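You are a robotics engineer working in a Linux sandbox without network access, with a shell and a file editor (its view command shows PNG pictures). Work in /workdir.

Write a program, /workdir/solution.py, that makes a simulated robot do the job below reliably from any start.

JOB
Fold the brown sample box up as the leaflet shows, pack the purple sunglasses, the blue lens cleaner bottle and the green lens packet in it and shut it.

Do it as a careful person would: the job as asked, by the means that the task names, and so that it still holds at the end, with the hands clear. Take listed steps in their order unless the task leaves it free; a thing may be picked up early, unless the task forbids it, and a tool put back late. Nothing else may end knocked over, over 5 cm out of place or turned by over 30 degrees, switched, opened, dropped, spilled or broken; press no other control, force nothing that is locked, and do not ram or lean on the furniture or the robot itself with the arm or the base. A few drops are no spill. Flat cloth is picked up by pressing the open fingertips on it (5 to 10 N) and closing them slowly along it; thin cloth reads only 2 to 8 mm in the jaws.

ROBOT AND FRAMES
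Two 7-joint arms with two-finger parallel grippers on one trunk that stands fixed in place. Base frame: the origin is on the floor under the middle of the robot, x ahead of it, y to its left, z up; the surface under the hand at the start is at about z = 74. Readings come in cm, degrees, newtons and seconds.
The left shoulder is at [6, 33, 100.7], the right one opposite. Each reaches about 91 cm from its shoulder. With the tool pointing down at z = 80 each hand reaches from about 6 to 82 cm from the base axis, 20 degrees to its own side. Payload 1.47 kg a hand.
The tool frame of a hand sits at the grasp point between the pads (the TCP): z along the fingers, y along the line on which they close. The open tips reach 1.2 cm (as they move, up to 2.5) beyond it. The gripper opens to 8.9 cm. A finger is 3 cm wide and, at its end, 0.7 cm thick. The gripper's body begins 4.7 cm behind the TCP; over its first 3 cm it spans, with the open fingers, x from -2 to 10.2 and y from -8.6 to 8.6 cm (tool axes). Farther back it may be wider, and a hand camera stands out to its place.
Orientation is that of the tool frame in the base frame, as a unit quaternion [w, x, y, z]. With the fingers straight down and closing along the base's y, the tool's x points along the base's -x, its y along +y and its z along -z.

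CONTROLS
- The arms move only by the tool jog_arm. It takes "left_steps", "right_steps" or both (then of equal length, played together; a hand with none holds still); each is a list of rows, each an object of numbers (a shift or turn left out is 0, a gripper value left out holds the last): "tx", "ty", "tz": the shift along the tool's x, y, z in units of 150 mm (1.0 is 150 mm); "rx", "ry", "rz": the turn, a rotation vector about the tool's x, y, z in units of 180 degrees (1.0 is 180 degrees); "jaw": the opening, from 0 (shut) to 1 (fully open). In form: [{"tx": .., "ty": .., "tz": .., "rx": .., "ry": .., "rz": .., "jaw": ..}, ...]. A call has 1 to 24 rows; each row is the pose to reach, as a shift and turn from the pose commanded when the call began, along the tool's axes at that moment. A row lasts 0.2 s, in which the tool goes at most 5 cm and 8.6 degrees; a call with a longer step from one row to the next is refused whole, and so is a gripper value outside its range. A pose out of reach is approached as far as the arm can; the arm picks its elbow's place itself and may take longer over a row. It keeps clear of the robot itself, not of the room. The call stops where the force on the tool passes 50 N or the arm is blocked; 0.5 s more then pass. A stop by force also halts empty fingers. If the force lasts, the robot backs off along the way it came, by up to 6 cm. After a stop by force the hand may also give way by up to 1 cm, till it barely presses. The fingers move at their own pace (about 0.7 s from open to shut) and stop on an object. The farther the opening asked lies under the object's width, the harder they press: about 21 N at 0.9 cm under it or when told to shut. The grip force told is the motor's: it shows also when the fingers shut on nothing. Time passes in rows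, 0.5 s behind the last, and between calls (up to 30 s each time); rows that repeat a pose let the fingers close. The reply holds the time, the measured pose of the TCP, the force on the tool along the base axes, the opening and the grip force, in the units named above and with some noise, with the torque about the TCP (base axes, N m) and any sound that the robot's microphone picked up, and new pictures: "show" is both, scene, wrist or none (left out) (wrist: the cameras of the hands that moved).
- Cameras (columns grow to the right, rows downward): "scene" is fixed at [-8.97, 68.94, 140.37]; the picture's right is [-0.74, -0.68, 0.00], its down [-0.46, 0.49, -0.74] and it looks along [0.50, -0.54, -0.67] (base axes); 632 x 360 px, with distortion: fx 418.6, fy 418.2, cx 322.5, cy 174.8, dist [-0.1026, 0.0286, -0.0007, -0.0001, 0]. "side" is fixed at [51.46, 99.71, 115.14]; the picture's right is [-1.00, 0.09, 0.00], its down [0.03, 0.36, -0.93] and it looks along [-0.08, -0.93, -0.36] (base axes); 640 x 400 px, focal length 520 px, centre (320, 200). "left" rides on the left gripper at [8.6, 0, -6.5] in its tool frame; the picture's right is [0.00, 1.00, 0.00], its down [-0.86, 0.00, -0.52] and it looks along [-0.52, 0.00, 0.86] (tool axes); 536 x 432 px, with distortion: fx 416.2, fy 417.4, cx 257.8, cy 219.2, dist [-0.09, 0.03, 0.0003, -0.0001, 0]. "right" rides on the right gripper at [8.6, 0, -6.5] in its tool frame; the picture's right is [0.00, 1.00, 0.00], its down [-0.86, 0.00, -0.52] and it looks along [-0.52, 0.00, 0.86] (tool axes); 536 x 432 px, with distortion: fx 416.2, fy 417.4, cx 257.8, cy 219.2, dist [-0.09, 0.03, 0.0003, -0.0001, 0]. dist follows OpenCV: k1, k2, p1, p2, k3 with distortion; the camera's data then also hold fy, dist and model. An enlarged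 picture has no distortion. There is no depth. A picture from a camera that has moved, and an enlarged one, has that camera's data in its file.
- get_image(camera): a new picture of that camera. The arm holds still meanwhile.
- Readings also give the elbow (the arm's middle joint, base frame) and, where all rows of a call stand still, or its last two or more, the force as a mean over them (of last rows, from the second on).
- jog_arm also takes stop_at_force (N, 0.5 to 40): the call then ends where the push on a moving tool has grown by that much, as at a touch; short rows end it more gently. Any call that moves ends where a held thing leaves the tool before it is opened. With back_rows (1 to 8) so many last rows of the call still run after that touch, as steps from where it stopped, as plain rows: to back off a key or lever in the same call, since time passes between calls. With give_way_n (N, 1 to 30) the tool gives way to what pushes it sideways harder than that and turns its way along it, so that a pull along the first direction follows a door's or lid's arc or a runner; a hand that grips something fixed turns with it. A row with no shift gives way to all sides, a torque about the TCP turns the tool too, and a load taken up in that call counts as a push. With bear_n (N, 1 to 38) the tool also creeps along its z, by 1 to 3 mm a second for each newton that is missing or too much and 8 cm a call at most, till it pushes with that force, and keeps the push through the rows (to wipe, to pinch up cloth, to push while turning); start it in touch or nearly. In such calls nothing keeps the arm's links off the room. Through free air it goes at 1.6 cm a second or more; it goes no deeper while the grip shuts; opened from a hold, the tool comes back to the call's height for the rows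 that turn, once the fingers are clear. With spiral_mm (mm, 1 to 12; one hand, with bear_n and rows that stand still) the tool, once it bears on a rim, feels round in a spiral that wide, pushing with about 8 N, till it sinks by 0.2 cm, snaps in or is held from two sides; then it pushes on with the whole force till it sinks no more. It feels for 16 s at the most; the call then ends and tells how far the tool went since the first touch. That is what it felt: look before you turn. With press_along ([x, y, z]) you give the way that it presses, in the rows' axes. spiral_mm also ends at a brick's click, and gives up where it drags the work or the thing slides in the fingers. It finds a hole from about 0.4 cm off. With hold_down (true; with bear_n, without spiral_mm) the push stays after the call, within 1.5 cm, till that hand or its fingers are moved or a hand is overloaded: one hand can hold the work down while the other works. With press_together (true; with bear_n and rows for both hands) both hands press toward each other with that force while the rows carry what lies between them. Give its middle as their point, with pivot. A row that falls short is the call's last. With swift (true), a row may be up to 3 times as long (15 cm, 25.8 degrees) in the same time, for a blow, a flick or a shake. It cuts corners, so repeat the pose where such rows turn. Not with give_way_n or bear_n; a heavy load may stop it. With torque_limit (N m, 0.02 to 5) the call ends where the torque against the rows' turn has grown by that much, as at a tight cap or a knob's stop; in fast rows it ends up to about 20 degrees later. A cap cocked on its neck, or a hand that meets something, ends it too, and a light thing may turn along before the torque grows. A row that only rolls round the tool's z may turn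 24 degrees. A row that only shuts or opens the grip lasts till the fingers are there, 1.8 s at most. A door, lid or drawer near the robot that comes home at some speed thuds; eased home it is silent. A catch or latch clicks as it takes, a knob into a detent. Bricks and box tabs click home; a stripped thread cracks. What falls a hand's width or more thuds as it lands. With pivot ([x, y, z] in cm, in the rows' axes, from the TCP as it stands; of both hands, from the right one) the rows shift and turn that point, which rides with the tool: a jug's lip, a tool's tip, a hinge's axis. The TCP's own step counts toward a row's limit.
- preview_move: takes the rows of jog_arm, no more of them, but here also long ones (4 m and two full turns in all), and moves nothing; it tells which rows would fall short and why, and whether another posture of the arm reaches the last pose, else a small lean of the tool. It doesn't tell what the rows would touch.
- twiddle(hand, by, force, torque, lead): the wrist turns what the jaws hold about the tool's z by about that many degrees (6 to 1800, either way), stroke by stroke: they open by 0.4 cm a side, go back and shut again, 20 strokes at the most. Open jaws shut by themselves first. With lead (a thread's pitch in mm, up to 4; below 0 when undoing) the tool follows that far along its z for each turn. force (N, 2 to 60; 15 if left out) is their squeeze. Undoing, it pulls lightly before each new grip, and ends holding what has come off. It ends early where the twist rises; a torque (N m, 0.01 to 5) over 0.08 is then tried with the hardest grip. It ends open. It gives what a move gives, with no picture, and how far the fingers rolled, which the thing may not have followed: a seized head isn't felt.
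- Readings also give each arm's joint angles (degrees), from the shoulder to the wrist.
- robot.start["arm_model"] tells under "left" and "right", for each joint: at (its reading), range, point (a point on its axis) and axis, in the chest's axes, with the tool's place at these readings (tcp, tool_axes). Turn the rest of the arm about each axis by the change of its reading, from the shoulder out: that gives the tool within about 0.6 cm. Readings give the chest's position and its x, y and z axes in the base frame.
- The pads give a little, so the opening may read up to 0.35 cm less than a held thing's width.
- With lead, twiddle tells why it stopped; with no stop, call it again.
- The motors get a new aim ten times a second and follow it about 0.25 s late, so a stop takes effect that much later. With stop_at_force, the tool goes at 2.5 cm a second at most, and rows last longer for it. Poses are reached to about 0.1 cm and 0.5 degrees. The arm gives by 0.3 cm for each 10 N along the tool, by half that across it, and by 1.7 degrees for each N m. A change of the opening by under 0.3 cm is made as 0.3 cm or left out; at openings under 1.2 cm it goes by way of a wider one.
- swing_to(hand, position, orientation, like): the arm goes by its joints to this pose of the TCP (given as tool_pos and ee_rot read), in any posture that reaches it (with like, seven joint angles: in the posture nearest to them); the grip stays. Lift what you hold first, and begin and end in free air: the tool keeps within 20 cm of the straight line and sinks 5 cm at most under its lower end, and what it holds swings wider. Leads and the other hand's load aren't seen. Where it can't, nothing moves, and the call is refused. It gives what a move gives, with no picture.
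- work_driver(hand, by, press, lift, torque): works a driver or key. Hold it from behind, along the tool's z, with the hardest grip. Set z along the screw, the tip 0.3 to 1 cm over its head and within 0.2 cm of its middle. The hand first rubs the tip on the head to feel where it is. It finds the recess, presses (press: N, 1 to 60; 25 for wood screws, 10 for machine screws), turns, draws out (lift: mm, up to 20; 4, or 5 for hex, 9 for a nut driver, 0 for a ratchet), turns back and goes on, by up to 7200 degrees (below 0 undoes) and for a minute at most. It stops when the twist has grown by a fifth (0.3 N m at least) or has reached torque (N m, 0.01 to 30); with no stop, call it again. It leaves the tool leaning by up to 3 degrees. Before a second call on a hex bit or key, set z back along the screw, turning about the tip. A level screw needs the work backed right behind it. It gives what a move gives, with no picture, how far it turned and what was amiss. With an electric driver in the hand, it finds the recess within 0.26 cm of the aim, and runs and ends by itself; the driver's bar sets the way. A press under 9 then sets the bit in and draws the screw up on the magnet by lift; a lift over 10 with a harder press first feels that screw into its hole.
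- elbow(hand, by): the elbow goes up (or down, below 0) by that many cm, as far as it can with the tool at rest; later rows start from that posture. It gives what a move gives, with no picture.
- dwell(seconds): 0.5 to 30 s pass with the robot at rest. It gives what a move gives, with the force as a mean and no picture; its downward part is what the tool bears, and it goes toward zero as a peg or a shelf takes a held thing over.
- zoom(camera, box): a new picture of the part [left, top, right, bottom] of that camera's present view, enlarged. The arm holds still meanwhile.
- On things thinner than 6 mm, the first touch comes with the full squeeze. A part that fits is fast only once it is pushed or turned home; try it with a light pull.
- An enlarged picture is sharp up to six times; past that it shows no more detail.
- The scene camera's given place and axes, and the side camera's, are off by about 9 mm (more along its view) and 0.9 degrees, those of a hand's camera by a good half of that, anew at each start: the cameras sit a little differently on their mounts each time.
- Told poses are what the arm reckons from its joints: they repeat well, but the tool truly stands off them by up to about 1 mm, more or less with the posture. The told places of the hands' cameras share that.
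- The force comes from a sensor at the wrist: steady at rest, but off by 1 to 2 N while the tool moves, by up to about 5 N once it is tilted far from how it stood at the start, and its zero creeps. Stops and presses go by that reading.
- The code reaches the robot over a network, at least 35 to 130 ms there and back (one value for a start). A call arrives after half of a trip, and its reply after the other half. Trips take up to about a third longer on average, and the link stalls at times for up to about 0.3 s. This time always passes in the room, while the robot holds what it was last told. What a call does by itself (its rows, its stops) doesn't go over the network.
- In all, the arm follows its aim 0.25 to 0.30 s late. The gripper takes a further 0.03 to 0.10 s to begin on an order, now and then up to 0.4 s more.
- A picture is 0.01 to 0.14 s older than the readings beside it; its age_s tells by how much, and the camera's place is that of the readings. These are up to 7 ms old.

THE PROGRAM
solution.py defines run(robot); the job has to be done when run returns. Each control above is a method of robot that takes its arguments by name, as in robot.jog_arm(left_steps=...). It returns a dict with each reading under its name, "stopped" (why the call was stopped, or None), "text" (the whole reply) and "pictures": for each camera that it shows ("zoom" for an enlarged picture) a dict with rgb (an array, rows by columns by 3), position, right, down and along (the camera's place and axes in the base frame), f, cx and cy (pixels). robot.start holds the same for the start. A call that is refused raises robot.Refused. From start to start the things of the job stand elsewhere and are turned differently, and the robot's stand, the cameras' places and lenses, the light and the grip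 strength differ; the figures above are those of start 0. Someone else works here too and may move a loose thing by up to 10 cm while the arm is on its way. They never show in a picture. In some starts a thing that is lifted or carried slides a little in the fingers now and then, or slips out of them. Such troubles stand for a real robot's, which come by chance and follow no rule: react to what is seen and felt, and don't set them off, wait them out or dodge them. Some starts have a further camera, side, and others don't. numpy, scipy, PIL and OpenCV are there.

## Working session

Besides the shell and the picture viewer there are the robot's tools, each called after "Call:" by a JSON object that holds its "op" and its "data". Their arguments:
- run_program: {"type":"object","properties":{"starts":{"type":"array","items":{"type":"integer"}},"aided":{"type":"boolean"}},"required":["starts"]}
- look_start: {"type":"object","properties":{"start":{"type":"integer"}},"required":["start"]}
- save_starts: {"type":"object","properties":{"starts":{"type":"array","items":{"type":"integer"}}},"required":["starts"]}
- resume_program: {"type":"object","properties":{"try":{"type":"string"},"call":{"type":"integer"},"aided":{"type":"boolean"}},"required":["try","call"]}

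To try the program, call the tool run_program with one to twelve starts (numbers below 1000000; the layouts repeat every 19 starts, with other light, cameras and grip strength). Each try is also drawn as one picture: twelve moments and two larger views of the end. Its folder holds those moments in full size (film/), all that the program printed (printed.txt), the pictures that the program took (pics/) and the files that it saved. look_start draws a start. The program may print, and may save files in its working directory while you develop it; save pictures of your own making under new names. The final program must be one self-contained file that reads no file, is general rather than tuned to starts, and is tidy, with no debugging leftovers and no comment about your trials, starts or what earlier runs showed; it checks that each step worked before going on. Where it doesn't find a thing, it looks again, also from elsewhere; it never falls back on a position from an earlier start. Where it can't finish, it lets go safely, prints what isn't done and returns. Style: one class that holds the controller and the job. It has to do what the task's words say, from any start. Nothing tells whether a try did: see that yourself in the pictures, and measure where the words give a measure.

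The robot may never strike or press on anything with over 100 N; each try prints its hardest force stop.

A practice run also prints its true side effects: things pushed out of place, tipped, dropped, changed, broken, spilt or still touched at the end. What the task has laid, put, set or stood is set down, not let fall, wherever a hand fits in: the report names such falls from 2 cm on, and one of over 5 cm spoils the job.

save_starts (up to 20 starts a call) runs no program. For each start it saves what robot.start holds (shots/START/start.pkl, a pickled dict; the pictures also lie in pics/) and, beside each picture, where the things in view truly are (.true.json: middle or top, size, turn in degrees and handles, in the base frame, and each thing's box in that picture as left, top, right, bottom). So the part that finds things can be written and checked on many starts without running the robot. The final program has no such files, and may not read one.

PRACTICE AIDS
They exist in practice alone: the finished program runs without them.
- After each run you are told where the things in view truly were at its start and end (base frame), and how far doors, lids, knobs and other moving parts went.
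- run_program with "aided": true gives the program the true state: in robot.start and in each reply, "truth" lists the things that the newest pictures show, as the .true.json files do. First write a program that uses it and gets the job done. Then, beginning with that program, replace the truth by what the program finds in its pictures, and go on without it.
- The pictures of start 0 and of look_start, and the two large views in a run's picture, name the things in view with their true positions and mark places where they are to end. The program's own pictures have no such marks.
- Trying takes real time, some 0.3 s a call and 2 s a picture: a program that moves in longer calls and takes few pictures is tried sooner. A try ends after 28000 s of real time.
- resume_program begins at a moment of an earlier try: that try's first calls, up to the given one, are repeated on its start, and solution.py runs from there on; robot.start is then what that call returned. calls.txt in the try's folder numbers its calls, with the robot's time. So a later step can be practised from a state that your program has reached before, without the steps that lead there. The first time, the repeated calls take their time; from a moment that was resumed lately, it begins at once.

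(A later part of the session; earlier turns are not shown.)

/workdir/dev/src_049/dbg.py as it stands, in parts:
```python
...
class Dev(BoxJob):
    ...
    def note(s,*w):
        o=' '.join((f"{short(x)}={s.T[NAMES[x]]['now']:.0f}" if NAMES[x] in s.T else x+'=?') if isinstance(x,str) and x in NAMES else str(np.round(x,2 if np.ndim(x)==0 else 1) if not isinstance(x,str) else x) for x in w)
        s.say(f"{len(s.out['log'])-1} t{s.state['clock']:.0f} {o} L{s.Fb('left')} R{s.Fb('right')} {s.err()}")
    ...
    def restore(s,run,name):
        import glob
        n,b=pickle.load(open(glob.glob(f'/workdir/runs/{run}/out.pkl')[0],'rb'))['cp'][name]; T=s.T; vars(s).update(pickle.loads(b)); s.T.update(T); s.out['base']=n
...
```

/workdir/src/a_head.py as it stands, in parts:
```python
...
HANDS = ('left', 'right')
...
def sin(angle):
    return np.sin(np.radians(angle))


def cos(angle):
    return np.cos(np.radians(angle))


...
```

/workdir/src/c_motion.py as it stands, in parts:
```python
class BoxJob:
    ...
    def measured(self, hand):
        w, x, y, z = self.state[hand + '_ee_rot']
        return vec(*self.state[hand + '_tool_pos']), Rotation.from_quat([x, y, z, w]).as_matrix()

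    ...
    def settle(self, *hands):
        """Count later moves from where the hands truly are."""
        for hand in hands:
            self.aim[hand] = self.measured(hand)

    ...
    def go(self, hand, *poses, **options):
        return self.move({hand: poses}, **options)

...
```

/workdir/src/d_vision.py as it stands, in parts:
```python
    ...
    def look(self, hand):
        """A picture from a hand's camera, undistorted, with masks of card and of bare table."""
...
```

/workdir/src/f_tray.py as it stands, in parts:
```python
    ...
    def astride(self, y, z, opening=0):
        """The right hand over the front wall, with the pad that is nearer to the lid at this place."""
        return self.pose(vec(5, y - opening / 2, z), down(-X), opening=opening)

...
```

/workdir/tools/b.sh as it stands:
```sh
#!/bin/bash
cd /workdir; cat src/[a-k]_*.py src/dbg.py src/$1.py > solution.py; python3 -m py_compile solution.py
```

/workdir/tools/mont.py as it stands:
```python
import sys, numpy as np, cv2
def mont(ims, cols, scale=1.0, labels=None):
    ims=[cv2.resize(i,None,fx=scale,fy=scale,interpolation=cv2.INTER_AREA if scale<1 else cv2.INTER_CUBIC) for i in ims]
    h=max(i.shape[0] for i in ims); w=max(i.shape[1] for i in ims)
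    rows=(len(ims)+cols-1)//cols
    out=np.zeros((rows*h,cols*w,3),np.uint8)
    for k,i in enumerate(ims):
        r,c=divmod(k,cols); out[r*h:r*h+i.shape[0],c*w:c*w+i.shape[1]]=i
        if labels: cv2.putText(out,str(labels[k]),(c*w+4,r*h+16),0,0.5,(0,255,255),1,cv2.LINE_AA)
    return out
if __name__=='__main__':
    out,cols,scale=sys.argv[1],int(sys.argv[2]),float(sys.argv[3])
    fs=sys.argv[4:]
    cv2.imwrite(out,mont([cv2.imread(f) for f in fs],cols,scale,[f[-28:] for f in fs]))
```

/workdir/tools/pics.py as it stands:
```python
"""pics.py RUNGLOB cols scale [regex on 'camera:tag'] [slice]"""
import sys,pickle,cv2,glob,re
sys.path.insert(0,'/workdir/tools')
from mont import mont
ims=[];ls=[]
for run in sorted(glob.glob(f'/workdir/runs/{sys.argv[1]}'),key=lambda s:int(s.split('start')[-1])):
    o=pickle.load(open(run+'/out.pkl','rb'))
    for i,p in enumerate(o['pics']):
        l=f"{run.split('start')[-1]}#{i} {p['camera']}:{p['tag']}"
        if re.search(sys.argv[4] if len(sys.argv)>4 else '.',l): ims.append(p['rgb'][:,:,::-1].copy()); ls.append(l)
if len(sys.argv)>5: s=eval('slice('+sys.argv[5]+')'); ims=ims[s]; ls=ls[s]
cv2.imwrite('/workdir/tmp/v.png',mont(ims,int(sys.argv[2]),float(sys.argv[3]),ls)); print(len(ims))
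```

```bash
cd /workdir && cat runs/051_start3/log.txt | tail -22; echo; grep -v "^  seen\|misplaced\|gripped\|carried\|set down" runs/051_start1/log.txt | cut -c1-190 | head -120
```

```text
  fit#1 1.00 e(0.07,0.76,0.5) 
4 t10 miss [  3.9   2.  -20.5] [ 45.4  24.  -90. ] L[0 0 0] R[0 0 0] e(0.07,0.76,0.5)
11 t26 dragged L[-3  5 10] R[-1 -2 11] e(3.07,2.16,-16.5)
  fit#5 1.00 e(0.09,0.64,0.0) 
18 t37 miss [ 0.8  0.3 -3. ] [ 45.4  24.  -90. ] L[0 0 0] R[0 0 0] e(0.09,0.64,0.0)
   !! 19 right hand out of reach, approached as far as the arm can: row 11 (row 11: the arm is stretched; short by 1.8 cm and 3.0 degrees)
    ~~~~^^^
  File "solution.py", line 1424, in main
    d.tag=st; getattr(d,st)(); d.checkpoint(st)
              ~~~~~~~~~~~~~^^
  File "solution.py", line 750, in lay_out
    self.move({hand: [self.pose(point * (sx, 1, 1), down(camera * (sx, 1, 1)), opening=FULL_OPEN)]
    ~~~~~~~~~^^^^^^^^^^^^^^^^^^^^^^^^^^^^^^^^^^^^^^^^^^^^^^^^^^^^^^^^^^^^^^^^^^^^^^^^^^^^^^^^^^^^^
               for hand, sx in SIDE_OF.items()})
               ^^^^^^^^^^^^^^^^^^^^^^^^^^^^^^^^^
  File "solution.py", line 359, in move
    raise RuntimeError('a place was out of reach')
RuntimeError: a place was out of reach


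  fit#1 1.00 e(-0.25,-0.17,0.3) 
4 t10 miss [ 7.   6.  39.3] [ 44.8  17.  -90. ] L[0 0 0] R[0 0 0] e(-0.25,-0.17,0.3)
11 t26 dragged L[-3  3  9] R[ 2  3 13] e(5.75,6.13,35.3)
  fit#5 1.00 e(-0.39,-0.25,-0.5) 
18 t34 miss [0.8 0.  3.5] [ 44.8  16.5 -90. ] L[0 0 0] R[0 0 0] e(-0.39,-0.25,-0.5)
  fit#9 1.00 e(0.02,0.02,-0.5) 
CHECKPOINT lay_out 24
  fit#10 1.00 e(0.05,0.04,-0.5) 
34 t58 push -0.02 4.0 [-11.7  -0.2   1.9] L[-12   0   2] R[ 6 -7 29] e(-0.05,-0.06,-0.5)
35 t60 prised ls=32 [-8.6  0.2  0. ] L[-9  0  0] R[ 6 -7 28] e(-0.05,-0.06,-0.5)
37 t65 bent ls=144 lfe=-17 lbe=-17 [-5.8 -5.9 17.7] L[-6 -6 18] R[ 7 -5 28] e(-0.15,0.04,0.5)
  fit#12 1.00 e(0.09,0.01,-0.4) ls=89/88 lfe=-21/-20 lbe=-21/-20
  fit#13 1.00 e(0.12,-0.02,-0.4) 
55 t100 push -0.03 3.88 [10.  -2.7  6. ] L[ 0 -5 26] R[10 -3  6] e(0.02,-0.02,-0.4)
56 t103 prised rs=0 [-0.1  0.3  0.3] L[ 0 -5 27] R[0 0 0] e(0.02,-0.02,-0.4)
57 t105 TROUBLE fold_side the finger slid over the edge of the right side L[ 0 -5 27] R[0 0 0] e(0.02,-0.02,-0.4)
   !! 61 stopped in row 4 (left hand): the held thing left the tool; the commanded pose is now the measured one
  fit#15 1.00 e(0.02,0.02,-0.4) ls=89/88 lfe=-21/-20 lbe=-21/-20 rs=0/0
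  fit#16 1.00 e(0.05,0.05,-0.4) 
76 t140 push -0.03 3.86 [ 9.7 -3.7  6.1] L[ 0 -5 27] R[10 -4  7] e(0.05,0.05,-0.4)
77 t143 prised rs=4 [ 0.2 -0.2 -0.3] L[ 0 -5 27] R[0 0 0] e(0.05,0.05,-0.4)
78 t144 TROUBLE fold_side the finger slid over the edge of the right side L[-1 -5 27] R[0 0 1] e(0.05,0.05,-0.4)
   !! 82 stopped in row 4 (left hand): the held thing left the tool; the commanded pose is now the measured one
  fit#18 1.00 e(0.06,0.08,-0.2) ls=89/88 lfe=-21/-20 lbe=-21/-20 rs=6/6
  fit#19 0.99 e(0.08,0.07,-0.2) 
97 t179 push -0.01 3.89 [10.2 -4.1  6.4] L[-1 -6 28] R[10 -4  7] e(0.08,0.07,-0.2)
98 t182 prised rs=35 [ 5.9 -0.5 -1.8] L[-2 -6 28] R[ 6 -1 -1] e(0.08,0.07,-0.2)
100 t187 bent rs=143 rfe=-17 rbe=-17 [ 9.  -5.7 14.5] L[-4 -5 28] R[ 9 -6 15] e(-0.02,-0.13,-0.2)
  fit#21 1.00 e(0.12,-0.00,0.1) ls=89/88 lfe=-20/-20 lbe=-21/-20 rs=87/87 rfe=-18/-17 rbe=-18/-17
  fit#22 1.00 e(-0.00,0.00,0.1) 
114 t218 ear85 lfe=77 ls=92 L[ 0 -1  0] R[ 7 -3 27] e(-0.30,0.10,-0.9)
115 t220 ear lfe=140 ls=87 L[ 0 -1  0] R[ 7 -3 27] e(-0.30,0.10,-0.9)
118 t234 ear85 lbe=88 ls=87 L[0 1 0] R[ 7 -3 27] e(-0.30,0.10,-0.9)
119 t236 ear lbe=159 ls=92 L[-1  1  0] R[ 7 -3 27] e(-0.30,0.10,-0.9)
  fit#24 1.00 e(0.02,0.03,0.4) ls=88/87 lfe=82/82 lbe=95/93 rs=87/87 rfe=-18/-17 rbe=-18/-17
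  fit#25 0.98 e(0.05,0.01,0.4) 
134 t268 ear85 rfe=81 rs=92 L[-4 -2 27] R[ 1 -1  0] e(-0.15,-0.19,0.4)
135 t270 ear rfe=142 rs=85 L[-4 -2 27] R[ 0 -1  1] e(-0.15,-0.19,0.4)
138 t284 ear85 rbe=84 rs=85 L[-3 -3 29] R[0 1 1] e(-0.15,-0.19,0.4)
139 t286 ear rbe=158 rs=88 L[-3 -3 28] R[0 0 1] e(-0.15,-0.19,0.4)
  fit#27 1.00 e(0.10,0.05,0.4) ls=89/87 lfe=81/82 lbe=96/93 rs=86/85 rfe=82/83 rbe=96/93
CHECKPOINT fold_sides 146
  fit#28 0.99 e(0.10,0.06,0.3) 
  fit#30 1.00 e(0.11,-0.03,-0.3) ls=89/87 lfe=82/82 lbe=95/93 rs=88/88 rfe=83/83 rbe=96/93
  fit#31 1.00 e(0.12,0.07,-0.2) 
169 t339 set 0.1 front=0 rim=0 inner=-0 L[-1 -5 27] R[ 2 -5  1] e(0.02,0.07,-0.2)
170 t342 rising front=11 rim=8 inner=7 L[-1 -3 28] R[ 2 -5  0] e(-0.08,0.07,-0.2)
171 t343 rising front=23 rim=12 inner=11 L[-1 -3 28] R[ 3 -6  2] e(-0.08,0.07,-0.2)
172 t345 risen front=76 rim=8 inner=7 L[-1 -3 28] R[ 0 -2  1] e(-0.18,0.07,-0.2)
  fit#33 1.00 e(0.06,0.02,-0.4) front=41/40 ls=88/86 lfe=82/82 lbe=95/93 rs=85/85 rfe=83/83 rbe=95/93
  fit#34 1.00 e(0.10,-0.02,-0.3) 
188 t377 risen front=88 rim=5 inner=4 rs=84 lfe=89 rfe=89 L[-1 -5 27] R[ 0 -1  1] e(0.00,0.08,-0.3)
189 t380 tipped front=91 rim=50 inner=13 rs=84 lfe=93 rfe=95 L[-1 -5 29] R[ 1 -1  4] e(0.00,0.08,-0.3)
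190 t382 low front=90 rim=75 inner=4 rs=89 lfe=90 rfe=90 L[-1 -3 28] R[-1 -6 12] e(-0.10,0.08,-0.3)
   !! 192 stopped in row 9 (right hand): the held thing left the tool; the commanded pose is now the measured one
193 t388 shut front=82 rim=78 inner=8 3.36 L[-1 -3 28] R[1 0 5] e(-0.10,0.08,-0.3)
   !! 196 stopped in row 4 (right hand): the held thing left the tool; the commanded pose is now the measured one
197 t394 shut front=82 rim=78 inner=7 3.36 L[ 0 -3 28] R[0 0 5] e(-0.10,0.08,-0.3)
   !! 200 stopped in row 3 (right hand): the held thing left the tool; the commanded pose is now the measured one
   !! 201 stopped in row 3 (right hand): the held thing left the tool; the commanded pose is now the measured one
   !! 202 stopped in row 2 (right hand): the held thing left the tool; the commanded pose is now the measured one
203 t403 shut front=82 rim=79 inner=7 3.36 L[ 0 -3 28] R[2 0 5] e(-0.10,0.08,-0.3)
   !! 206 stopped in row 4 (right hand): the held thing left the tool; the commanded pose is now the measured one
   !! 207 stopped in row 2 (right hand): the held thing left the tool; the commanded pose is now the measured one
   !! 208 stopped in row 3 (right hand): the held thing left the tool; the commanded pose is now the measured one
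   !! 209 stopped in row 2 (right hand): the held thing left the tool; the commanded pose is now the measured one
209 t409 TROUBLE lock_front stopped in row 2 (right hand): the held thing left the tool; the commanded pose is now the measured one L[ 0 -3 28] R[ 1 -1  2] e(-0.10,0.08,-0.3)
  fit#36 0.97 e(0.11,0.09,-0.1) front=50/51 ls=90/88 lfe=86/86 lbe=92/90 rs=88/87 rfe=85/85 rbe=96/93
  fit#37 0.92 e(0.14,0.08,-0.1) 
227 t448 risen front=66 rim=48 inner=2 rs=86 lfe=87 rfe=87 L[-1 -5 27] R[ 0 -1  1] e(0.04,0.08,-0.1)
228 t451 tipped front=86 rim=77 inner=7 rs=87 lfe=90 rfe=90 L[-1 -5 27] R[-1 -1  3] e(0.04,0.08,-0.1)
   !! 229 stopped in row 9 (right hand): the held thing left the tool; the commanded pose is now the measured one
230 t454 low front=90 rim=98 inner=49 rs=91 lfe=91 rfe=91 L[-1 -5 26] R[ 0 -1  7] e(0.04,0.08,-0.1)
232 t460 shut front=90 rim=72 inner=109 0.96 L[ 1 -5 28] R[-5  6 -5] e(-0.06,0.18,-0.1)
   !! 237 heard: click, click
237 t471 ease 2 front=91 rim=92 inner=87 L[ 3 -2 19] R[0 0 1] e(0.04,0.38,-0.1)
  fit#39 1.00 e(0.03,0.00,-0.6) front=89/89 rim=90/92 inner=90/87 ls=92/90 lfe=90/90 lbe=93/90 rs=91/90 rfe=90/90 rbe=96/93
CHECKPOINT fold_front 246
  fit#40 1.00 e(0.03,-0.02,-0.6) 
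257 t506 tipped back=-1 lid=0 0.96 L[0 0 0] R[0 0 1] e(0.35,0.00,0.0) tilt16
259 t509 down back=-1 lid=8 lw=4 L[ 0  0 -1] R[0 1 4] e(-0.15,0.00,0.0) tilt2
260 t511 swept back=-1 lid=9 lw=3 L[0 1 0] R[ 0 -1  4] e(0.05,-0.10,0.0) tilt1
  fit#42 1.00 e(0.05,0.05,-0.2) back=40/41 lid=1/0 lbe=91/90 rbe=94/93
  fit#43 1.00 e(0.04,0.00,-0.4) 
279 t554 pinched back=86 lid=0 rw=1 0.28 L[-1 -4 27] R[-1  1  1] e(-0.06,0.00,-0.4)
282 t562 bent back=38 lid=-0 rw=61 L[ 0 -3 28] R[0 0 1] e(-0.06,0.10,-0.4)
287 t576 creased back=86 lid=4 rw=172 0.64 L[-1 -2 28] R[5 1 1] e(-0.16,0.00,-1.4)
  fit#45 0.80 e(-0.61,0.03,-0.4) back=29/40 lid=14/-0 lbe=75/90 rw=64/98 rbe=86/93
  fit#46 0.82 e(-0.61,-0.04,-0.0) 
307 t617 creased back=90 lid=2 rw=172 0.64 L[-5 -3 28] R[4 2 1] e(-0.81,-0.34,-3.0)
   !! 309 right hand out of reach, approached as far as the arm can: row 12 (row 12: the arm is stretched; short by 0.9 cm and 2.0 degrees)
309 t623 TROUBLE fold_wing a place was out of reach L[-5 -2 27] R[0 0 0] e(-0.81,-0.34,-3.0)
   !! 311 right hand out of reach, approached as far as the arm can: row 1 (row 1: the arm is stretched; short by 0.8 cm and 0.0 degrees)
   !! 313 stopped in row 3 (left hand): the held thing left the tool; the commanded pose is now the measured one
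  fit#48 0.98 e(0.00,0.03,-0.3) back=36/37 lid=1/-0 lbe=90/90 rw=65/102 rbe=93/93
  fit#49 0.94 e(0.02,-0.00,-0.1) 
330 t666 creased back=86 lid=4 rw=172 0.64 L[-2 -3 27] R[2 1 1] e(-0.08,-0.10,-1.1)
   !! 332 right hand out of reach, approached as far as the arm can: row 11 (row 11: the arm is stretched; short by 0.4 cm and 1.0 degrees)
332 t672 TROUBLE fold_wing a place was out of reach L[-1 -3 26] R[0 0 1] e(-0.18,-0.10,-1.1)
   !! 334 right hand out of reach, approached as far as the arm can: row 2 (row 2: the arm is stretched; short by 1.4 cm and 0.0 degrees)
   !! 336 stopped in row 3 (left hand): the held thing left the tool; the commanded pose is now the measured one
  fit#51 0.98 e(0.05,0.09,0.0) back=38/39 lid=0/-0 lbe=91/90 rw=100/103 rbe=93/93
  fit#52 0.97 e(-0.05,0.10,-0.0) 
351 t705 pinched back=86 lid=-0 lw=0 0.28 L[-1  1  1] R[ 5 -5 28] e(-0.05,0.00,-0.0)
354 t715 bent back=41 lid=-0 lw=60 L[ 0  0 -1] R[ 4 -4 27] e(-0.05,0.00,-0.0)
359 t728 creased back=87 lid=3 lw=172 0.64 L[-5  1  0] R[ 4 -3 27] e(-0.25,0.10,1.0)
  fit#54 0.99 e(0.09,0.08,-0.1) back=39/40 lid=0/-0 lw=97/97 lbe=93/90 rw=102/102 rbe=94/93
  fit#55 0.99 e(-0.06,0.11,-0.0) 
377 t762 pinched back=84 lid=6 flap=-1 0.28 L[0 0 2] R[ 5 -6 27] e(-0.06,0.01,-0.0)
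378 t765 bent back=34 lid=2 flap=102 L[0 2 3] R[ 4 -5 27] e(-0.16,0.01,-0.0)
  fit#57 0.97 e(0.03,0.07,-0.2) back=38/40 lid=1/0 flap=34/49 lw=97/97 lbe=91/90 rw=100/102 rbe=93/93
CHECKPOINT fold_lid 385
  fit#58 0.98 e(0.02,0.12,-0.3) 
  fit#61 0.98 e(0.05,0.10,-0.4) 
  fit#63 0.98 e(0.05,0.10,-0.5) 
  fit#66 0.98 e(0.06,0.09,-0.5) 
  fit#68 0.98 e(0.05,0.10,-0.5) 
  fit#71 0.98 e(-0.02,0.12,-0.4) 
  fit#73 0.98 e(-0.02,0.11,-0.4) 
  fit#75 0.97 e(-0.02,0.12,-0.4) 
```

```bash
cd /workdir && for s in 8 10; do echo == $s; grep -v "^  seen\|misplaced\|gripped\|carried\|set down\|ear85\| ear \|rising" runs/051_start$s/log.txt | grep -v "^  fit#[0-9]* [0-9.]* e([-0-9.,]*) $" | cut -c1-150 | sed 's/; the commanded pose.*//' ; done
```

```text
== 8
4 t10 miss [  5.3   8.6 -47.6] [ 40.8  16.5 -90. ] L[0 0 0] R[0 0 0] e(0.28,-0.14,0.4)
11 t27 dragged L[-6 -1 11] R[ 0 -3 12] e(4.18,7.26,-37.6)
18 t36 miss [  1.9   0.8 -10.2] [ 40.4  17.  -90. ] L[0 0 0] R[0 0 0] e(0.33,0.05,-0.2)
25 t51 dragged L[-2  5  9] R[-2 -3 13] e(1.13,0.45,-5.2)
32 t59 miss [ 1.   0.3 -4.9] [ 40.4  17.  -90. ] L[0 0 0] R[0 0 0] e(0.36,0.09,0.1)
39 t73 dragged L[-2  4  8] R[-1 -2 11] e(0.56,-0.01,-1.9)
46 t82 miss [ 0.3  0.2 -3.3] [ 40.8  17.  -90. ] L[0 0 0] R[0 0 0] e(0.40,-0.13,-0.3)
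CHECKPOINT lay_out 52
62 t106 push -0.03 4.07 [-12.7  -0.1   2. ] L[-13   0   2] R[ 8 -5 29] e(0.14,-0.06,0.0)
63 t108 prised ls=9 [0.1 0.  0.1] L[0 0 0] R[ 8 -5 28] e(0.14,-0.06,0.0)
64 t109 TROUBLE fold_side the finger slid over the edge of the left side L[0 0 0] R[ 8 -5 28] e(0.14,-0.06,0.0)
   !! 66 stopped in row 4 (right hand): the held thing left the tool
  fit#20 1.00 e(0.19,-0.14,0.3) ls=8/9
83 t143 bent ls=145 lfe=-21 lbe=-21 [-8.4 -6.7 19.5] L[-9 -6 20] R[ 8 -4 28] e(0.10,-0.10,0.4)
  fit#23 1.00 e(0.22,-0.02,0.5) ls=91/90 lfe=-31/-31 lbe=-32/-31
101 t179 push -0.05 3.93 [10.7 -2.   8.1] L[-1 -5 27] R[11 -2  8] e(0.12,-0.06,0.5)
102 t181 prised rs=26 [ 9.   0.2 -0.4] L[-1 -5 26] R[9 0 0] e(0.12,-0.16,0.5)
104 t187 bent rs=144 rfe=-18 rbe=-18 [10.3 -4.1 16.7] L[-5 -5 29] R[10 -4 17] e(0.02,-0.26,0.5)
  fit#26 1.00 e(0.21,-0.04,0.7) ls=92/90 lfe=-31/-31 lbe=-31/-31 rs=89/88 rfe=-24/-22 rbe=-24/-22
  fit#29 1.00 e(0.20,-0.05,-0.2) ls=89/88 lfe=84/83 lbe=94/93 rs=89/88 rfe=-23/-22 rbe=-24/-22
  fit#32 1.00 e(0.33,-0.03,0.1) ls=89/88 lfe=81/83 lbe=97/93 rs=85/85 rfe=84/85 rbe=98/95
CHECKPOINT fold_sides 150
  fit#35 1.00 e(0.19,-0.10,-0.1) ls=89/88 lfe=83/83 lbe=95/93 rs=90/89 rfe=85/85 rbe=97/95
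173 t338 set 0.06 front=0 rim=0 inner=0 L[-1 -3 28] R[ 1 -7  0] e(0.23,-0.02,-0.1)
176 t344 risen front=77 rim=7 inner=6 L[-1 -1 26] R[ 0 -3  1] e(0.03,-0.12,-0.1)
  fit#38 1.00 e(0.22,-0.01,-0.0) front=40/41 ls=88/86 lfe=83/83 lbe=95/93 rs=88/87 rfe=85/85 rbe=97/95
192 t375 risen front=89 rim=5 inner=4 rs=86 lfe=90 rfe=90 L[-1 -4 28] R[ 0 -2  0] e(0.20,-0.07,-0.0)
193 t378 tipped front=91 rim=50 inner=13 rs=87 lfe=92 rfe=92 L[-1 -3 28] R[ 1 -2  4] e(0.20,-0.07,-0.0)
194 t380 low front=91 rim=99 inner=56 rs=91 lfe=92 rfe=92 L[-1 -2 27] R[ 5 -8 21] e(0.10,-0.07,-0.0)
196 t385 shut front=90 rim=98 inner=58 1.53 L[-1 -2 27] R[ 4 -4 19] e(0.10,-0.07,-0.0)
199 t392 shut front=90 rim=71 inner=109 0.96 L[ 0 -2 27] R[-4  2 -7] e(0.00,0.03,-1.0) tilt1
   !! 203 heard: click, click
204 t402 ease 2 front=91 rim=91 inner=88 L[ 3  0 19] R[0 0 1] e(-0.10,0.33,-0.0)
  fit#41 1.00 e(0.21,-0.03,-0.3) front=88/89 rim=90/91 inner=90/88 ls=92/91 lfe=90/90 lbe=96/92 rs=91/90 rfe=90/90 rbe=98/95
CHECKPOINT fold_front 213
224 t439 tipped back=-1 lid=0 0.96 L[-1  1  0] R[ 0 -1  0] e(0.30,0.00,0.0) tilt16
226 t442 down back=-1 lid=9 lw=4 L[-1  1 -1] R[ 1 -1  4] e(-0.10,-0.10,0.0) tilt2
227 t444 swept back=-1 lid=9 lw=3 L[-1  2  0] R[ 0 -1  4] e(0.00,-0.20,0.0) tilt1
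  fit#44 1.00 e(0.12,-0.04,0.4) back=39/40 lid=2/0 lbe=92/92 rbe=95/95
246 t486 pinched back=84 lid=0 rw=0 0.27 L[-2 -3 27] R[1 1 2] e(0.15,-0.13,0.5)
249 t495 bent back=37 lid=-0 rw=59 L[-1 -2 27] R[0 0 0] e(0.05,-0.13,0.5)
254 t508 creased back=84 lid=5 rw=172 0.6 L[-2 -2 27] R[4 2 1] e(-0.05,-0.23,-0.5)
  fit#47 0.93 e(0.07,0.10,-0.2) back=36/39 lid=3/-0 lbe=93/92 rw=99/98 rbe=94/95
272 t544 pinched back=85 lid=-0 lw=-0 0.27 L[-1  2  1] R[ 4 -5 28] e(0.05,-0.08,-0.1)
275 t553 bent back=38 lid=-0 lw=60 L[0 1 0] R[ 3 -4 27] e(0.05,-0.08,-0.1)
280 t566 creased back=86 lid=4 lw=172 0.6 L[-4  2  0] R[ 4 -2 27] e(-0.15,0.02,0.9)
  fit#50 1.00 e(0.17,-0.03,-0.1) back=35/38 lid=2/-0 lw=95/98 lbe=92/92 rw=96/98 rbe=95/95
298 t599 pinched back=83 lid=6 flap=-1 0.33 L[-2  1  2] R[ 5 -4 27] e(0.02,0.00,-0.1)
299 t601 bent back=33 lid=2 flap=102 L[-1  2  1] R[ 4 -4 28] e(-0.08,-0.10,-0.1)
   !! 301 left hand out of reach, approached as far as the arm can: row 5 (row 5: joint 6 at its end (1 is at the shoulder); short by 1.0 cm and 0.0 d
  fit#53 0.99 e(0.07,-0.01,-0.3) back=37/39 lid=3/0 flap=50/50 lw=95/98 lbe=92/92 rw=96/98 rbe=94/95
CHECKPOINT fold_lid 307
CHECKPOINT pack_goods 380
392 t751 up back=39 lid=5 flap=50 lw=98 rw=98 L[0 2 0] R[ 3  0 14] e(0.14,0.06,0.6)
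393 t755 61 back=91 lid=60 flap=50 lw=98 rw=98 L[0 2 2] R[ 4 -1 15] e(0.14,-0.04,0.6)
395 t757 70 back=91 lid=70 flap=50 lw=98 rw=98 L[0 1 3] R[0 1 1] e(0.24,-0.04,0.6)
397 t762 guided back=89 lid=69 flap=104 lw=98 rw=98 L[0 3 6] R[ 1 -2  0] e(0.24,-0.04,0.6)
398 t764 84 back=90 lid=84 flap=94 lw=98 rw=98 L[-1  3  4] R[0 0 1] e(0.24,-0.04,-0.4)
400 t767 pressed back=88 lid=94 flap=85 lw=98 rw=98 L[-1  1  2] R[0 1 1] e(0.34,0.06,-0.4)
401 t768 released back=88 lid=95 flap=85 lw=98 rw=98 L[0 0 1] R[0 1 1] e(0.34,0.06,-0.4)
  fit#78 1.00 e(0.07,0.01,-0.2) back=87/88 lid=91/95 flap=87/85 lw=95/98 lbe=92/92 rw=96/98 rbe=94/92
408 t783 lid tip [ 0.  -6.1  5.1] L[0 0 0] R[0 1 1] e(0.07,0.01,-0.2)
CHECKPOINT shut 408
== 10
4 t11 miss [  8.5   1.1 -26.4] [ 40.8  23.  -90. ] L[0 0 0] R[0 0 0] e(0.78,0.39,0.6)
11 t28 dragged L[-4  5 13] R[ 0  1 10] e(8.08,0.89,-21.4)
18 t37 miss [ 1.   0.3 -4.4] [ 40.8  23.  -90. ] L[0 0 0] R[0 0 0] e(0.76,0.19,0.6)
25 t53 dragged L[-1  5  8] R[-2 -1 11] e(1.16,0.29,-2.4)
32 t64 miss [ 0.5  0.1 -1.2] [ 40.8  23.  -90. ] L[0 0 0] R[0 0 0] e(0.71,0.20,0.8)
CHECKPOINT lay_out 38
48 t90 push -0.06 3.97 [-11.3  -0.6   1.9] L[-11  -1   2] R[ 8 -5 28] e(-0.03,0.06,0.3)
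49 t92 prised ls=34 [-9.  -0.1  1. ] L[-9  0  1] R[ 8 -5 28] e(-0.03,0.06,0.3)
51 t98 bent ls=144 lfe=-19 lbe=-18 [-6.  -6.5 20.1] L[-6 -6 20] R[ 8 -5 28] e(-0.03,0.06,0.3)
  fit#16 1.00 e(0.02,0.14,0.4) ls=90/89 lfe=-27/-27 lbe=-28/-27
68 t133 push -0.04 4.08 [13.4 -2.7  8.6] L[ 0 -4 26] R[13 -3  9] e(-0.01,0.15,0.4)
69 t135 prised rs=0 [ 0.5  0.1 -0.7] L[ 0 -5 29] R[0 0 0] e(-0.01,0.15,0.4)
70 t137 TROUBLE fold_side the finger slid over the edge of the right side L[ 0 -5 29] R[0 0 0] e(-0.01,0.15,0.4)
   !! 74 stopped in row 4 (left hand): the held thing left the tool
  fit#19 1.00 e(0.06,0.21,-0.5) ls=90/89 lfe=-27/-27 lbe=-28/-27 rs=0/0
89 t169 push -0.04 4.01 [11.9 -3.   7.3] L[-1 -4 26] R[12 -3  7] e(-0.04,0.10,-0.5)
90 t171 prised rs=0 [0.4 0.  0.1] L[-1 -4 27] R[0 0 0] e(-0.04,0.10,-0.5)
91 t172 TROUBLE fold_side the finger slid over the edge of the right side L[-1 -5 27] R[0 0 0] e(-0.04,0.10,-0.5)
   !! 95 stopped in row 3 (left hand): the held thing left the tool
  fit#22 1.00 e(0.12,0.14,-0.4) ls=90/89 lfe=-27/-27 lbe=-28/-27 rs=1/0
110 t205 push -0.05 3.99 [11.5 -2.   6.6] L[ 1 -4 26] R[12 -2  7] e(-0.01,0.14,-0.3)
111 t207 prised rs=26 [ 9.4 -0.3 -1. ] L[ 0 -5 29] R[10  0 -1] e(-0.01,0.14,-0.3)
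113 t213 bent rs=144 rfe=-19 rbe=-19 [10.8 -5.1 15.7] L[-4 -3 28] R[11 -5 16] e(-0.11,-0.16,-0.3)
  fit#25 1.00 e(0.13,0.11,0.1) ls=90/89 lfe=-27/-27 lbe=-28/-27 rs=89/88 rfe=-23/-23 rbe=-23/-23
  fit#28 1.00 e(0.05,0.14,0.2) ls=89/89 lfe=83/83 lbe=95/93 rs=89/88 rfe=-23/-23 rbe=-23/-23
  fit#31 1.00 e(0.17,0.14,0.0) ls=88/89 lfe=80/83 lbe=97/93 rs=85/85 rfe=83/84 rbe=97/94
CHECKPOINT fold_sides 159
  fit#34 1.00 e(0.08,0.18,-0.0) ls=89/89 lfe=81/83 lbe=96/93 rs=90/89 rfe=84/83 rbe=96/94
182 t371 set 0.08 front=-0 rim=0 inner=-0 L[ 1 -4 28] R[ 2 -7  0] e(0.10,0.20,0.1)
185 t377 risen front=76 rim=8 inner=7 L[ 1 -3 27] R[-1 -2  0] e(-0.10,0.20,0.1)
  fit#37 1.00 e(0.02,0.16,0.2) front=42/41 ls=87/86 lfe=82/83 lbe=95/93 rs=87/86 rfe=84/84 rbe=96/94
201 t409 risen front=89 rim=5 inner=4 rs=85 lfe=89 rfe=89 L[-1 -4 28] R[ 0 -2  0] e(0.07,0.19,0.2)
202 t411 tipped front=91 rim=50 inner=13 rs=85 lfe=92 rfe=93 L[ 0 -4 28] R[ 1 -1  4] e(0.07,0.19,0.2)
203 t414 low front=91 rim=99 inner=40 rs=91 lfe=93 rfe=93 L[-1 -3 27] R[ 5 -4 19] e(-0.03,0.19,0.2)
205 t419 shut front=90 rim=98 inner=57 1.52 L[-1 -3 27] R[ 4 -3 19] e(-0.03,0.19,0.2)
208 t425 shut front=88 rim=84 inner=80 1.81 L[ 1 -3 27] R[-5  5 -5] e(-0.03,0.29,-0.8) tilt1
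211 t432 shut front=90 rim=70 inner=109 1.04 L[ 2 -2 26] R[-5  3 -5] e(-0.03,0.39,-0.8) tilt1
   !! 215 heard: click, click
216 t443 ease 2 front=91 rim=93 inner=86 L[ 3 -2 21] R[0 0 0] e(-0.13,0.59,0.2) tilt2
  fit#40 1.00 e(0.12,0.19,-0.6) front=88/89 rim=90/93 inner=90/86 ls=91/91 lfe=90/90 lbe=96/93 rs=91/90 rfe=90/90 rbe=96/94
CHECKPOINT fold_front 225
236 t478 tipped back=-1 lid=0 0.96 L[0 0 1] R[ 0  0 -1] e(0.20,0.10,0.0) tilt16
238 t481 down back=-1 lid=8 lw=3 L[ 0  0 -1] R[0 0 2] e(-0.10,0.10,0.0) tilt2
239 t484 swept back=-1 lid=9 lw=3 L[0 1 0] R[ 0 -1  1] e(0.00,0.10,0.0) tilt2
  fit#43 1.00 e(0.00,0.15,0.0) back=40/40 lid=1/0 lbe=94/93 rbe=93/94
258 t527 pinched back=86 lid=0 rw=0 0.33 L[-1 -5 28] R[-1  1  2] e(-0.04,0.08,0.0)
261 t535 bent back=37 lid=-0 rw=60 L[ 0 -4 29] R[0 0 0] e(-0.14,0.08,0.0)
266 t549 creased back=86 lid=4 rw=172 0.63 L[-2 -2 28] R[3 1 0] e(-0.34,-0.02,-2.0)
  fit#46 0.99 e(-0.02,0.24,-0.5) back=39/39 lid=1/0 lbe=94/92 rw=65/99 rbe=93/94
286 t590 creased back=86 lid=4 rw=172 0.63 L[-1 -3 26] R[3 1 0] e(-0.26,-0.02,-1.4)
   !! 288 right hand out of reach, approached as far as the arm can: row 11 (row 11: the arm is stretched; short by 0.5 cm and 1.0 degrees)
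288 t596 TROUBLE fold_wing a place was out of reach L[-1 -3 26] R[0 0 0] e(-0.26,-0.02,-1.4)
   !! 290 right hand out of reach, approached as far as the arm can: row 1 (row 1: the arm is stretched; short by 0.8 cm and 0.0 degrees)
   !! 292 stopped in row 3 (left hand): the held thing left the tool
  fit#49 0.99 e(0.01,0.10,0.2) back=41/41 lid=1/0 lbe=93/92 rw=64/102 rbe=94/94
309 t637 creased back=87 lid=4 rw=172 0.63 L[-4 -3 28] R[2 1 0] e(-0.19,-0.12,-1.8)
   !! 311 right hand out of reach, approached as far as the arm can: row 11 (row 11: the arm is stretched; short by 1.5 cm and 3.0 degrees)
311 t643 TROUBLE fold_wing a place was out of reach L[-4 -3 29] R[0 0 0] e(-0.19,-0.12,-1.8)
   !! 313 right hand out of reach, approached as far as the arm can: row 1 (row 1: the arm is stretched; short by 0.8 cm and 0.0 degrees)
  fit#52 0.99 e(0.02,0.17,0.2) back=41/41 lid=1/0 lbe=94/92 rw=68/103 rbe=93/94
326 t672 TROUBLE fold_wing swing_to was refused: it found no way there; nothing moved L[ 0 -4 29] R[0 0 0] e(-0.03,0.14,0.2)
  fit#55 0.99 e(0.00,0.24,0.3) back=40/41 lid=1/0 lbe=94/92 rw=105/103 rbe=94/94
341 t698 pinched back=84 lid=0 lw=0 0.33 L[-1  1  3] R[ 6 -6 27] e(-0.03,0.11,-0.7)
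344 t706 bent back=38 lid=-0 lw=60 L[0 0 0] R[ 6 -5 27] e(-0.03,0.01,-0.7)
349 t720 creased back=85 lid=5 lw=172 0.63 L[-3  1 -1] R[ 5 -4 27] e(-0.23,0.01,0.3)
  fit#58 1.00 e(0.01,0.20,-0.4) back=39/40 lid=1/0 lw=99/99 lbe=93/92 rw=104/103 rbe=93/94
367 t752 pinched back=83 lid=6 flap=-1 0.3 L[0 1 2] R[ 7 -6 28] e(0.03,0.06,-0.4)
368 t755 bent back=34 lid=2 flap=102 L[-1  3  3] R[ 5 -4 27] e(-0.17,0.06,0.6)
  fit#61 1.00 e(-0.02,0.18,0.2) back=38/39 lid=2/0 flap=50/50 lw=99/99 lbe=94/92 rw=104/103 rbe=93/94
CHECKPOINT fold_lid 375
CHECKPOINT pack_goods 463
475 t940 up back=39 lid=5 flap=50 lw=99 rw=103 L[0 1 0] R[ 4 -1 14] e(-0.04,0.13,-0.0)
476 t944 61 back=91 lid=60 flap=50 lw=99 rw=103 L[-1  0  2] R[ 4 -2 14] e(-0.04,0.13,-0.0)
478 t946 70 back=91 lid=69 flap=50 lw=99 rw=103 L[0 0 2] R[0 0 0] e(0.06,0.13,-0.0)
480 t951 guided back=89 lid=69 flap=100 lw=99 rw=103 L[0 3 6] R[ 0 -3 -2] e(0.06,0.13,-0.0)
481 t953 84 back=90 lid=83 flap=94 lw=99 rw=103 L[-1  1  3] R[0 0 0] e(0.06,0.13,-0.0)
483 t956 pressed back=88 lid=94 flap=85 lw=99 rw=103 L[0 0 2] R[0 0 0] e(0.26,0.13,-0.0)
484 t958 released back=88 lid=94 flap=85 lw=99 rw=103 L[0 0 0] R[0 0 0] e(0.26,0.13,-0.0)
  fit#88 1.00 e(-0.07,0.16,-0.0) back=87/88 lid=91/94 flap=87/85 lw=99/99 lbe=94/91 rw=104/103 rbe=93/91
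491 t972 lid tip [ 0.  -6.1  5.2] L[0 0 0] R[ 0  0 -1] e(-0.07,0.16,-0.0)
CHECKPOINT shut 491
```

```bash
cd /workdir && cat tools/tr.py; python3 tools/tr.py 051_start1 186 193 'front wall' 'wall top' 'inner wall'; python3 tools/tr.py 051_start1 306 310; grep -h "tipped front\|low front" runs/04[34]_start*/log.txt runs/04[34]_start*/printed.txt | cut -c1-120
```

```text
"""tr.py RUN from to [truth names]"""
import pickle,sys,glob,numpy as np
o=pickle.load(open(glob.glob(f'/workdir/runs/{sys.argv[1]}/out.pkl')[0],'rb'))
f=lambda v:'('+','.join(f'{x:.1f}' for x in v)+')' if v is not None else ''
for i,r in list(enumerate(o['log']))[int(sys.argv[2]):int(sys.argv[3])]:
    if r.get('control')=='get_image': continue
    t={x['name']:x for x in r.get('truth') or []}
    ex=' '.join(f"{k}:{f(x['centre'])}{x.get('yaw',x.get('now')):.0f}/{x.get('tilt','')}" for k in sys.argv[4:] for n,x in t.items() if n.endswith(k))
    print(i,(r.get('control') or '')[:5],r.get('clock'),'L'+f(r.get('left_tool_pos')),r.get('left_width'),'R'+f(r.get('right_tool_pos')),r.get('right_width'),ex,(r.get('stopped') or '')[:40])
186 swing 372.6 L(50.0,20.1,77.1) 0.0 R(27.2,11.7,90.0) 8.88 front wall:(36.3,16.6,75.6)40/ wall top:(34.3,16.6,77.3)1/ inner wall:(32.5,16.6,79.0)1/ 
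187 jog_a 374.2 L(50.0,20.1,77.1) 0.0 R(27.1,11.7,89.9) 0.0 front wall:(36.3,16.6,75.6)40/ wall top:(34.3,16.6,77.3)1/ inner wall:(32.5,16.6,79.0)1/ 
188 jog_a 377.2 L(50.0,20.1,77.1) 0.0 R(34.7,11.7,84.4) 4.16 front wall:(38.0,16.6,76.4)88/ wall top:(37.9,16.6,79.0)5/ inner wall:(38.2,16.6,81.5)4/ 
189 jog_a 379.6 L(50.0,20.1,77.1) 0.0 R(39.4,11.7,82.2) 4.28 front wall:(38.1,16.6,76.4)91/ wall top:(38.4,16.6,78.9)50/ inner wall:(40.7,16.6,80.1)13/ 
190 jog_a 382.5 L(50.1,20.1,77.1) 0.0 R(39.0,12.1,78.5) 3.36 front wall:(38.2,16.5,76.4)90/ wall top:(38.6,16.5,78.7)75/ inner wall:(41.1,16.5,79.2)4/ 
191 jog_a 384.7 L(50.1,20.1,77.1) 0.0 R(38.9,11.8,78.5) 3.36 front wall:(38.1,16.5,76.4)88/ wall top:(38.4,16.5,78.7)76/ inner wall:(40.9,16.5,79.2)6/ 
192 jog_a 386.7 L(50.1,20.1,77.1) 0.0 R(38.4,11.6,78.9) 3.36 front wall:(37.9,16.5,76.4)82/ wall top:(37.9,16.5,78.7)76/ inner wall:(40.3,16.5,79.4)8/ stopped in row 9 (right hand): the held 
306 jog_a 616.0 L(37.7,16.0,77.1) 0.0 R(46.7,4.8,90.6) 1.24  
307 jog_a 617.2 L(37.7,16.0,77.1) 0.0 R(46.8,4.9,90.7) 0.64  
308 dwell 620.3 L(37.7,16.0,77.1) 0.0 R(46.8,4.9,90.7) 0.64  
309 jog_a 623.4 L(37.7,16.0,77.1) 0.0 R(57.8,5.3,82.9) 6.52  
3 t310 low front=89 rim=98 inner=14 rs=90 rfe=92 4.28 L[ 0 -5 27] R[0 1 4] e(0.02,0.08,-0.1)
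4 t312 low front=90 rim=98 inner=34 rs=90 rfe=92 3.4 L[ 0 -5 27] R[ 1 -2  7] e(0.02,0.08,-0.1)
5 t313 low front=90 rim=98 inner=50 rs=90 rfe=91 2.56 L[ 0 -4 27] R[ 2 -3  9] e(0.02,0.08,-0.1)
165 t340 tipped front=90 rim=66 inner=11 rs=86 lfe=95 rfe=95 L[ 0 -4 29] R[-1  0  3] e(-0.01,0.22,-0.4)
166 t342 low front=90 rim=98 inner=48 rs=90 lfe=91 rfe=91 L[ 0 -3 28] R[ 0 -3  9] e(-0.01,0.22,-0.4)
168 t345 tipped front=72 rim=38 inner=3 rs=86 lfe=87 rfe=87 L[ 0 -4 26] R[ 1 -1  2] e(0.02,0.15,-0.4)
169 t348 low front=89 rim=29 inner=1 rs=86 lfe=90 rfe=90 L[ 1 -3 28] R[ 6 -4 16] e(0.02,0.15,-0.4)
137 t283 tipped front=91 rim=66 inner=11 rs=86 lfe=96 rfe=95 L[ 0 -4 27] R[0 1 3] e(0.07,0.07,0.3)
138 t285 low front=91 rim=98 inner=47 rs=90 lfe=92 rfe=92 L[ 1 -3 27] R[ 0 -2  8] e(-0.03,0.07,0.3)
```

```bash
cd /workdir && cat > src/t4.py <<'EOF'
def main(d):
    d.restore('051_start1','fold_sides'); d.settle(*HANDS)
    d.box.update(x=45.6,y=16.6,yaw=-90.3)
    def tipping(angle):
        radius, thickness = 3.3 + angle / 120, 0.15 + max(0.68 * cos(angle) - 0.9 * sin(angle), 0)
        return d.astride(radius * sin(angle) - thickness * cos(angle) - 8, radius * cos(angle) + thickness * sin(angle) + 4.68, 4.2)
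    for a in (8,22,40,50,60,70,80):
        d.go('right',tipping(a)); d.note('tip',a,'front','rim','inner',d.measured('right')[0])
        if a>30: d.tag=f'a{a}'; d.look('right')
    d.look('left')
EOF
tools/b.sh t4; sed -n 186,192p runs/051_start1/calls.txt | cut -c1-100
```

```text
186 372.6 s swing_to
187 374.2 s jog_arm
188 377.2 s jog_arm
189 379.6 s jog_arm
190 382.5 s jog_arm
191 384.7 s jog_arm
192 386.7 s jog_arm
```

Call:
{"op": "resume_program", "data": {"try": "051_start1", "call": 188, "aided": true}}

```text
start 1: the program ran to its end; ended at 383 s after 13 calls; force stops 0; side effects: sample box is still touched; sample box inner is still touched; picture: runs/052_start1/film.png
truly, at the start (base frame, cm): brown sample box middle [52.1, 23.2, 74.1], turned -51.0 degrees; purple sunglasses middle [53.1, -16.9, 76.3], turned -165.0 degrees; brown sample box inside top [52.3, 23.3, 74.3], turned -51.0 degrees; blue lens cleaner bottle middle [55.4, -7.6, 75.6], turned -162.0 degrees; green lens packet middle [47.2, -9.7, 75.4], turned -171.0 degrees; goods tray middle [51.9, -12.1, 74.5], turned -166.0 degrees; purple sunglasses inner arm middle [53.7, -17.8, 75.2], turned to -0.0 degrees (shut 0.0, open 86.0); purple sunglasses outer arm middle [53.0, -17.9, 74.8], turned to 0.6 degrees (shut 0.0, open 86.0); brown sample box right front ear middle [51.7, 8.1, 74.1], turned to -0.0 degrees (shut 90.0, open 0.0); brown sample box left front ear middle [37.2, 25.7, 74.1], turned to -0.0 degrees (shut 90.0, open 0.0); brown sample box front wall middle [44.7, 17.0, 74.1], turned to -0.0 degrees (shut 90.0, open 0.0); brown sample box left side middle [44.9, 32.0, 74.1], turned to 0.0 degrees (shut 90.0, open 0.0); brown sample box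 wall top middle [42.7, 15.4, 74.1], turned to -0.0 degrees (shut 90.0, open 0.0); brown sample box inner wall middle [40.7, 13.8, 74.1], turned to 0.0 degrees (shut 90.0, open 0.0); brown sample box right side middle [59.4, 14.4, 74.1], turned to 0.0 degrees (shut 90.0, open 0.0); brown sample box left back ear middle [52.3, 38.1, 74.1], turned to 0.0 degrees (shut 90.0, open 0.0)
truly, at the end (base frame, cm): brown sample box middle [45.5, 16.5, 74.1], turned -90.0 degrees; purple sunglasses middle [53.1, -16.9, 76.3], turned -165.0 degrees; brown sample box inside top [45.7, 16.5, 74.3], turned -90.0 degrees; blue lens cleaner bottle middle [55.4, -7.6, 75.6], turned -162.0 degrees; green lens packet middle [47.2, -9.7, 75.4], turned -171.0 degrees; brown sample box left back ear middle [52.5, 23.3, 76.6], turned to 92.8 degrees (shut 90.0, open 0.0); brown sample box inner wall middle [40.2, 16.5, 80.7], turned to 12.6 degrees (shut 90.0, open 0.0); brown sample box right front ear middle [38.6, 10.0, 76.7], turned to 92.7 degrees (shut 90.0, open 0.0); brown sample box wall top middle [38.4, 16.5, 78.9], turned to 34.5 degrees (shut 90.0, open 0.0); brown sample box back wall middle [55.2, 16.5, 74.1], turned to 0.0 degrees (shut 90.0, open 0.0); brown sample box left side middle [45.6, 25.9, 76.4], turned to 85.6 degrees (shut 90.0, open 0.0); brown sample box front wall middle [38.2, 16.5, 76.4], turned to 90.7 degrees (shut 90.0, open 0.0); brown sample box right side middle [45.5, 7.1, 76.4], turned to 83.7 degrees (shut 90.0, open 0.0); brown sample box right back ear middle [52.4, 9.6, 76.7], turned to 93.2 degrees (shut 90.0, open 0.0); brown sample box left front ear middle [38.6, 23.0, 76.6], turned to 91.6 degrees (shut 90.0, open 0.0); brown sample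 box lid middle [64.4, 16.5, 74.2], turned to -0.0 degrees (shut 90.0, open 0.0)
truly, parts that move: purple sunglasses inner arm turns from 0 (shut) to 86 (open) degrees: -0 at the start, -0 to -0 on the way, -0 at the end; purple sunglasses outer arm turns from 0 (shut) to 86 (open) degrees: 0.6 at the start, 0.6 to 0.6 on the way, 0.6 at the end; brown sample box right front ear turns from 90 (shut) to 0 (open) degrees: -0 at the start, -37.9 to 142.4 on the way, 92.7 at the end; brown sample box left front ear turns from 90 (shut) to 0 (open) degrees: -0 at the start, -43.7 to 139.8 on the way, 91.6 at the end; brown sample box front wall turns from 90 (shut) to 0 (open) degrees: -0 at the start, -0 to 90.7 on the way, 90.7 at the end; brown sample box left side turns from 90 (shut) to 0 (open) degrees: 0 at the start, 0 to 150.4 on the way, 85.6 at the end; brown sample box wall top turns from 90 (shut) to 0 (open) degrees: -0 at the start, -0 to 34.5 on the way, 34.5 at the end; brown sample box inner wall turns from 90 (shut) to 0 (open) degrees: 0 at the start, 0 to 13 on the way, 12.6 at the end
```

```bash
cd /workdir && cat runs/052_start1/log.txt; python3 tools/pics.py '052*' 3 0.9
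```

```text
1 t378 tip 8 front=90 rim=5 inner=4 [35.2 11.6 84.4] L[-1 -5 27] R[ 1 -2  0] e(0.10,0.10,-0.3)
2 t379 tip 22 front=91 rim=11 inner=9 [36.2 11.6 84.4] L[-1 -5 28] R[ 0 -3  0] e(0.10,0.10,-0.3)
3 t380 tip 40 front=91 rim=19 inner=13 [37.6 11.6 84. ] L[-1 -5 29] R[ 1 -3  2] e(0.10,0.10,-0.3)
5 t381 tip 50 front=91 rim=22 inner=13 [38.1 11.6 83.7] L[ 0 -5 29] R[ 1 -3  3] e(0.10,0.10,-0.3)
7 t381 tip 60 front=91 rim=26 inner=13 [38.7 11.6 83.3] L[-1 -4 28] R[ 1 -1  4] e(0.10,0.10,-0.3)
9 t382 tip 70 front=91 rim=30 inner=13 [39.1 11.6 82.8] L[ 0 -4 29] R[ 1 -2  4] e(0.10,0.10,-0.3)
11 t383 tip 80 front=91 rim=34 inner=13 [39.4 11.7 82.2] L[ 0 -4 29] R[ 0 -1  5] e(0.10,0.10,-0.3)
6
```

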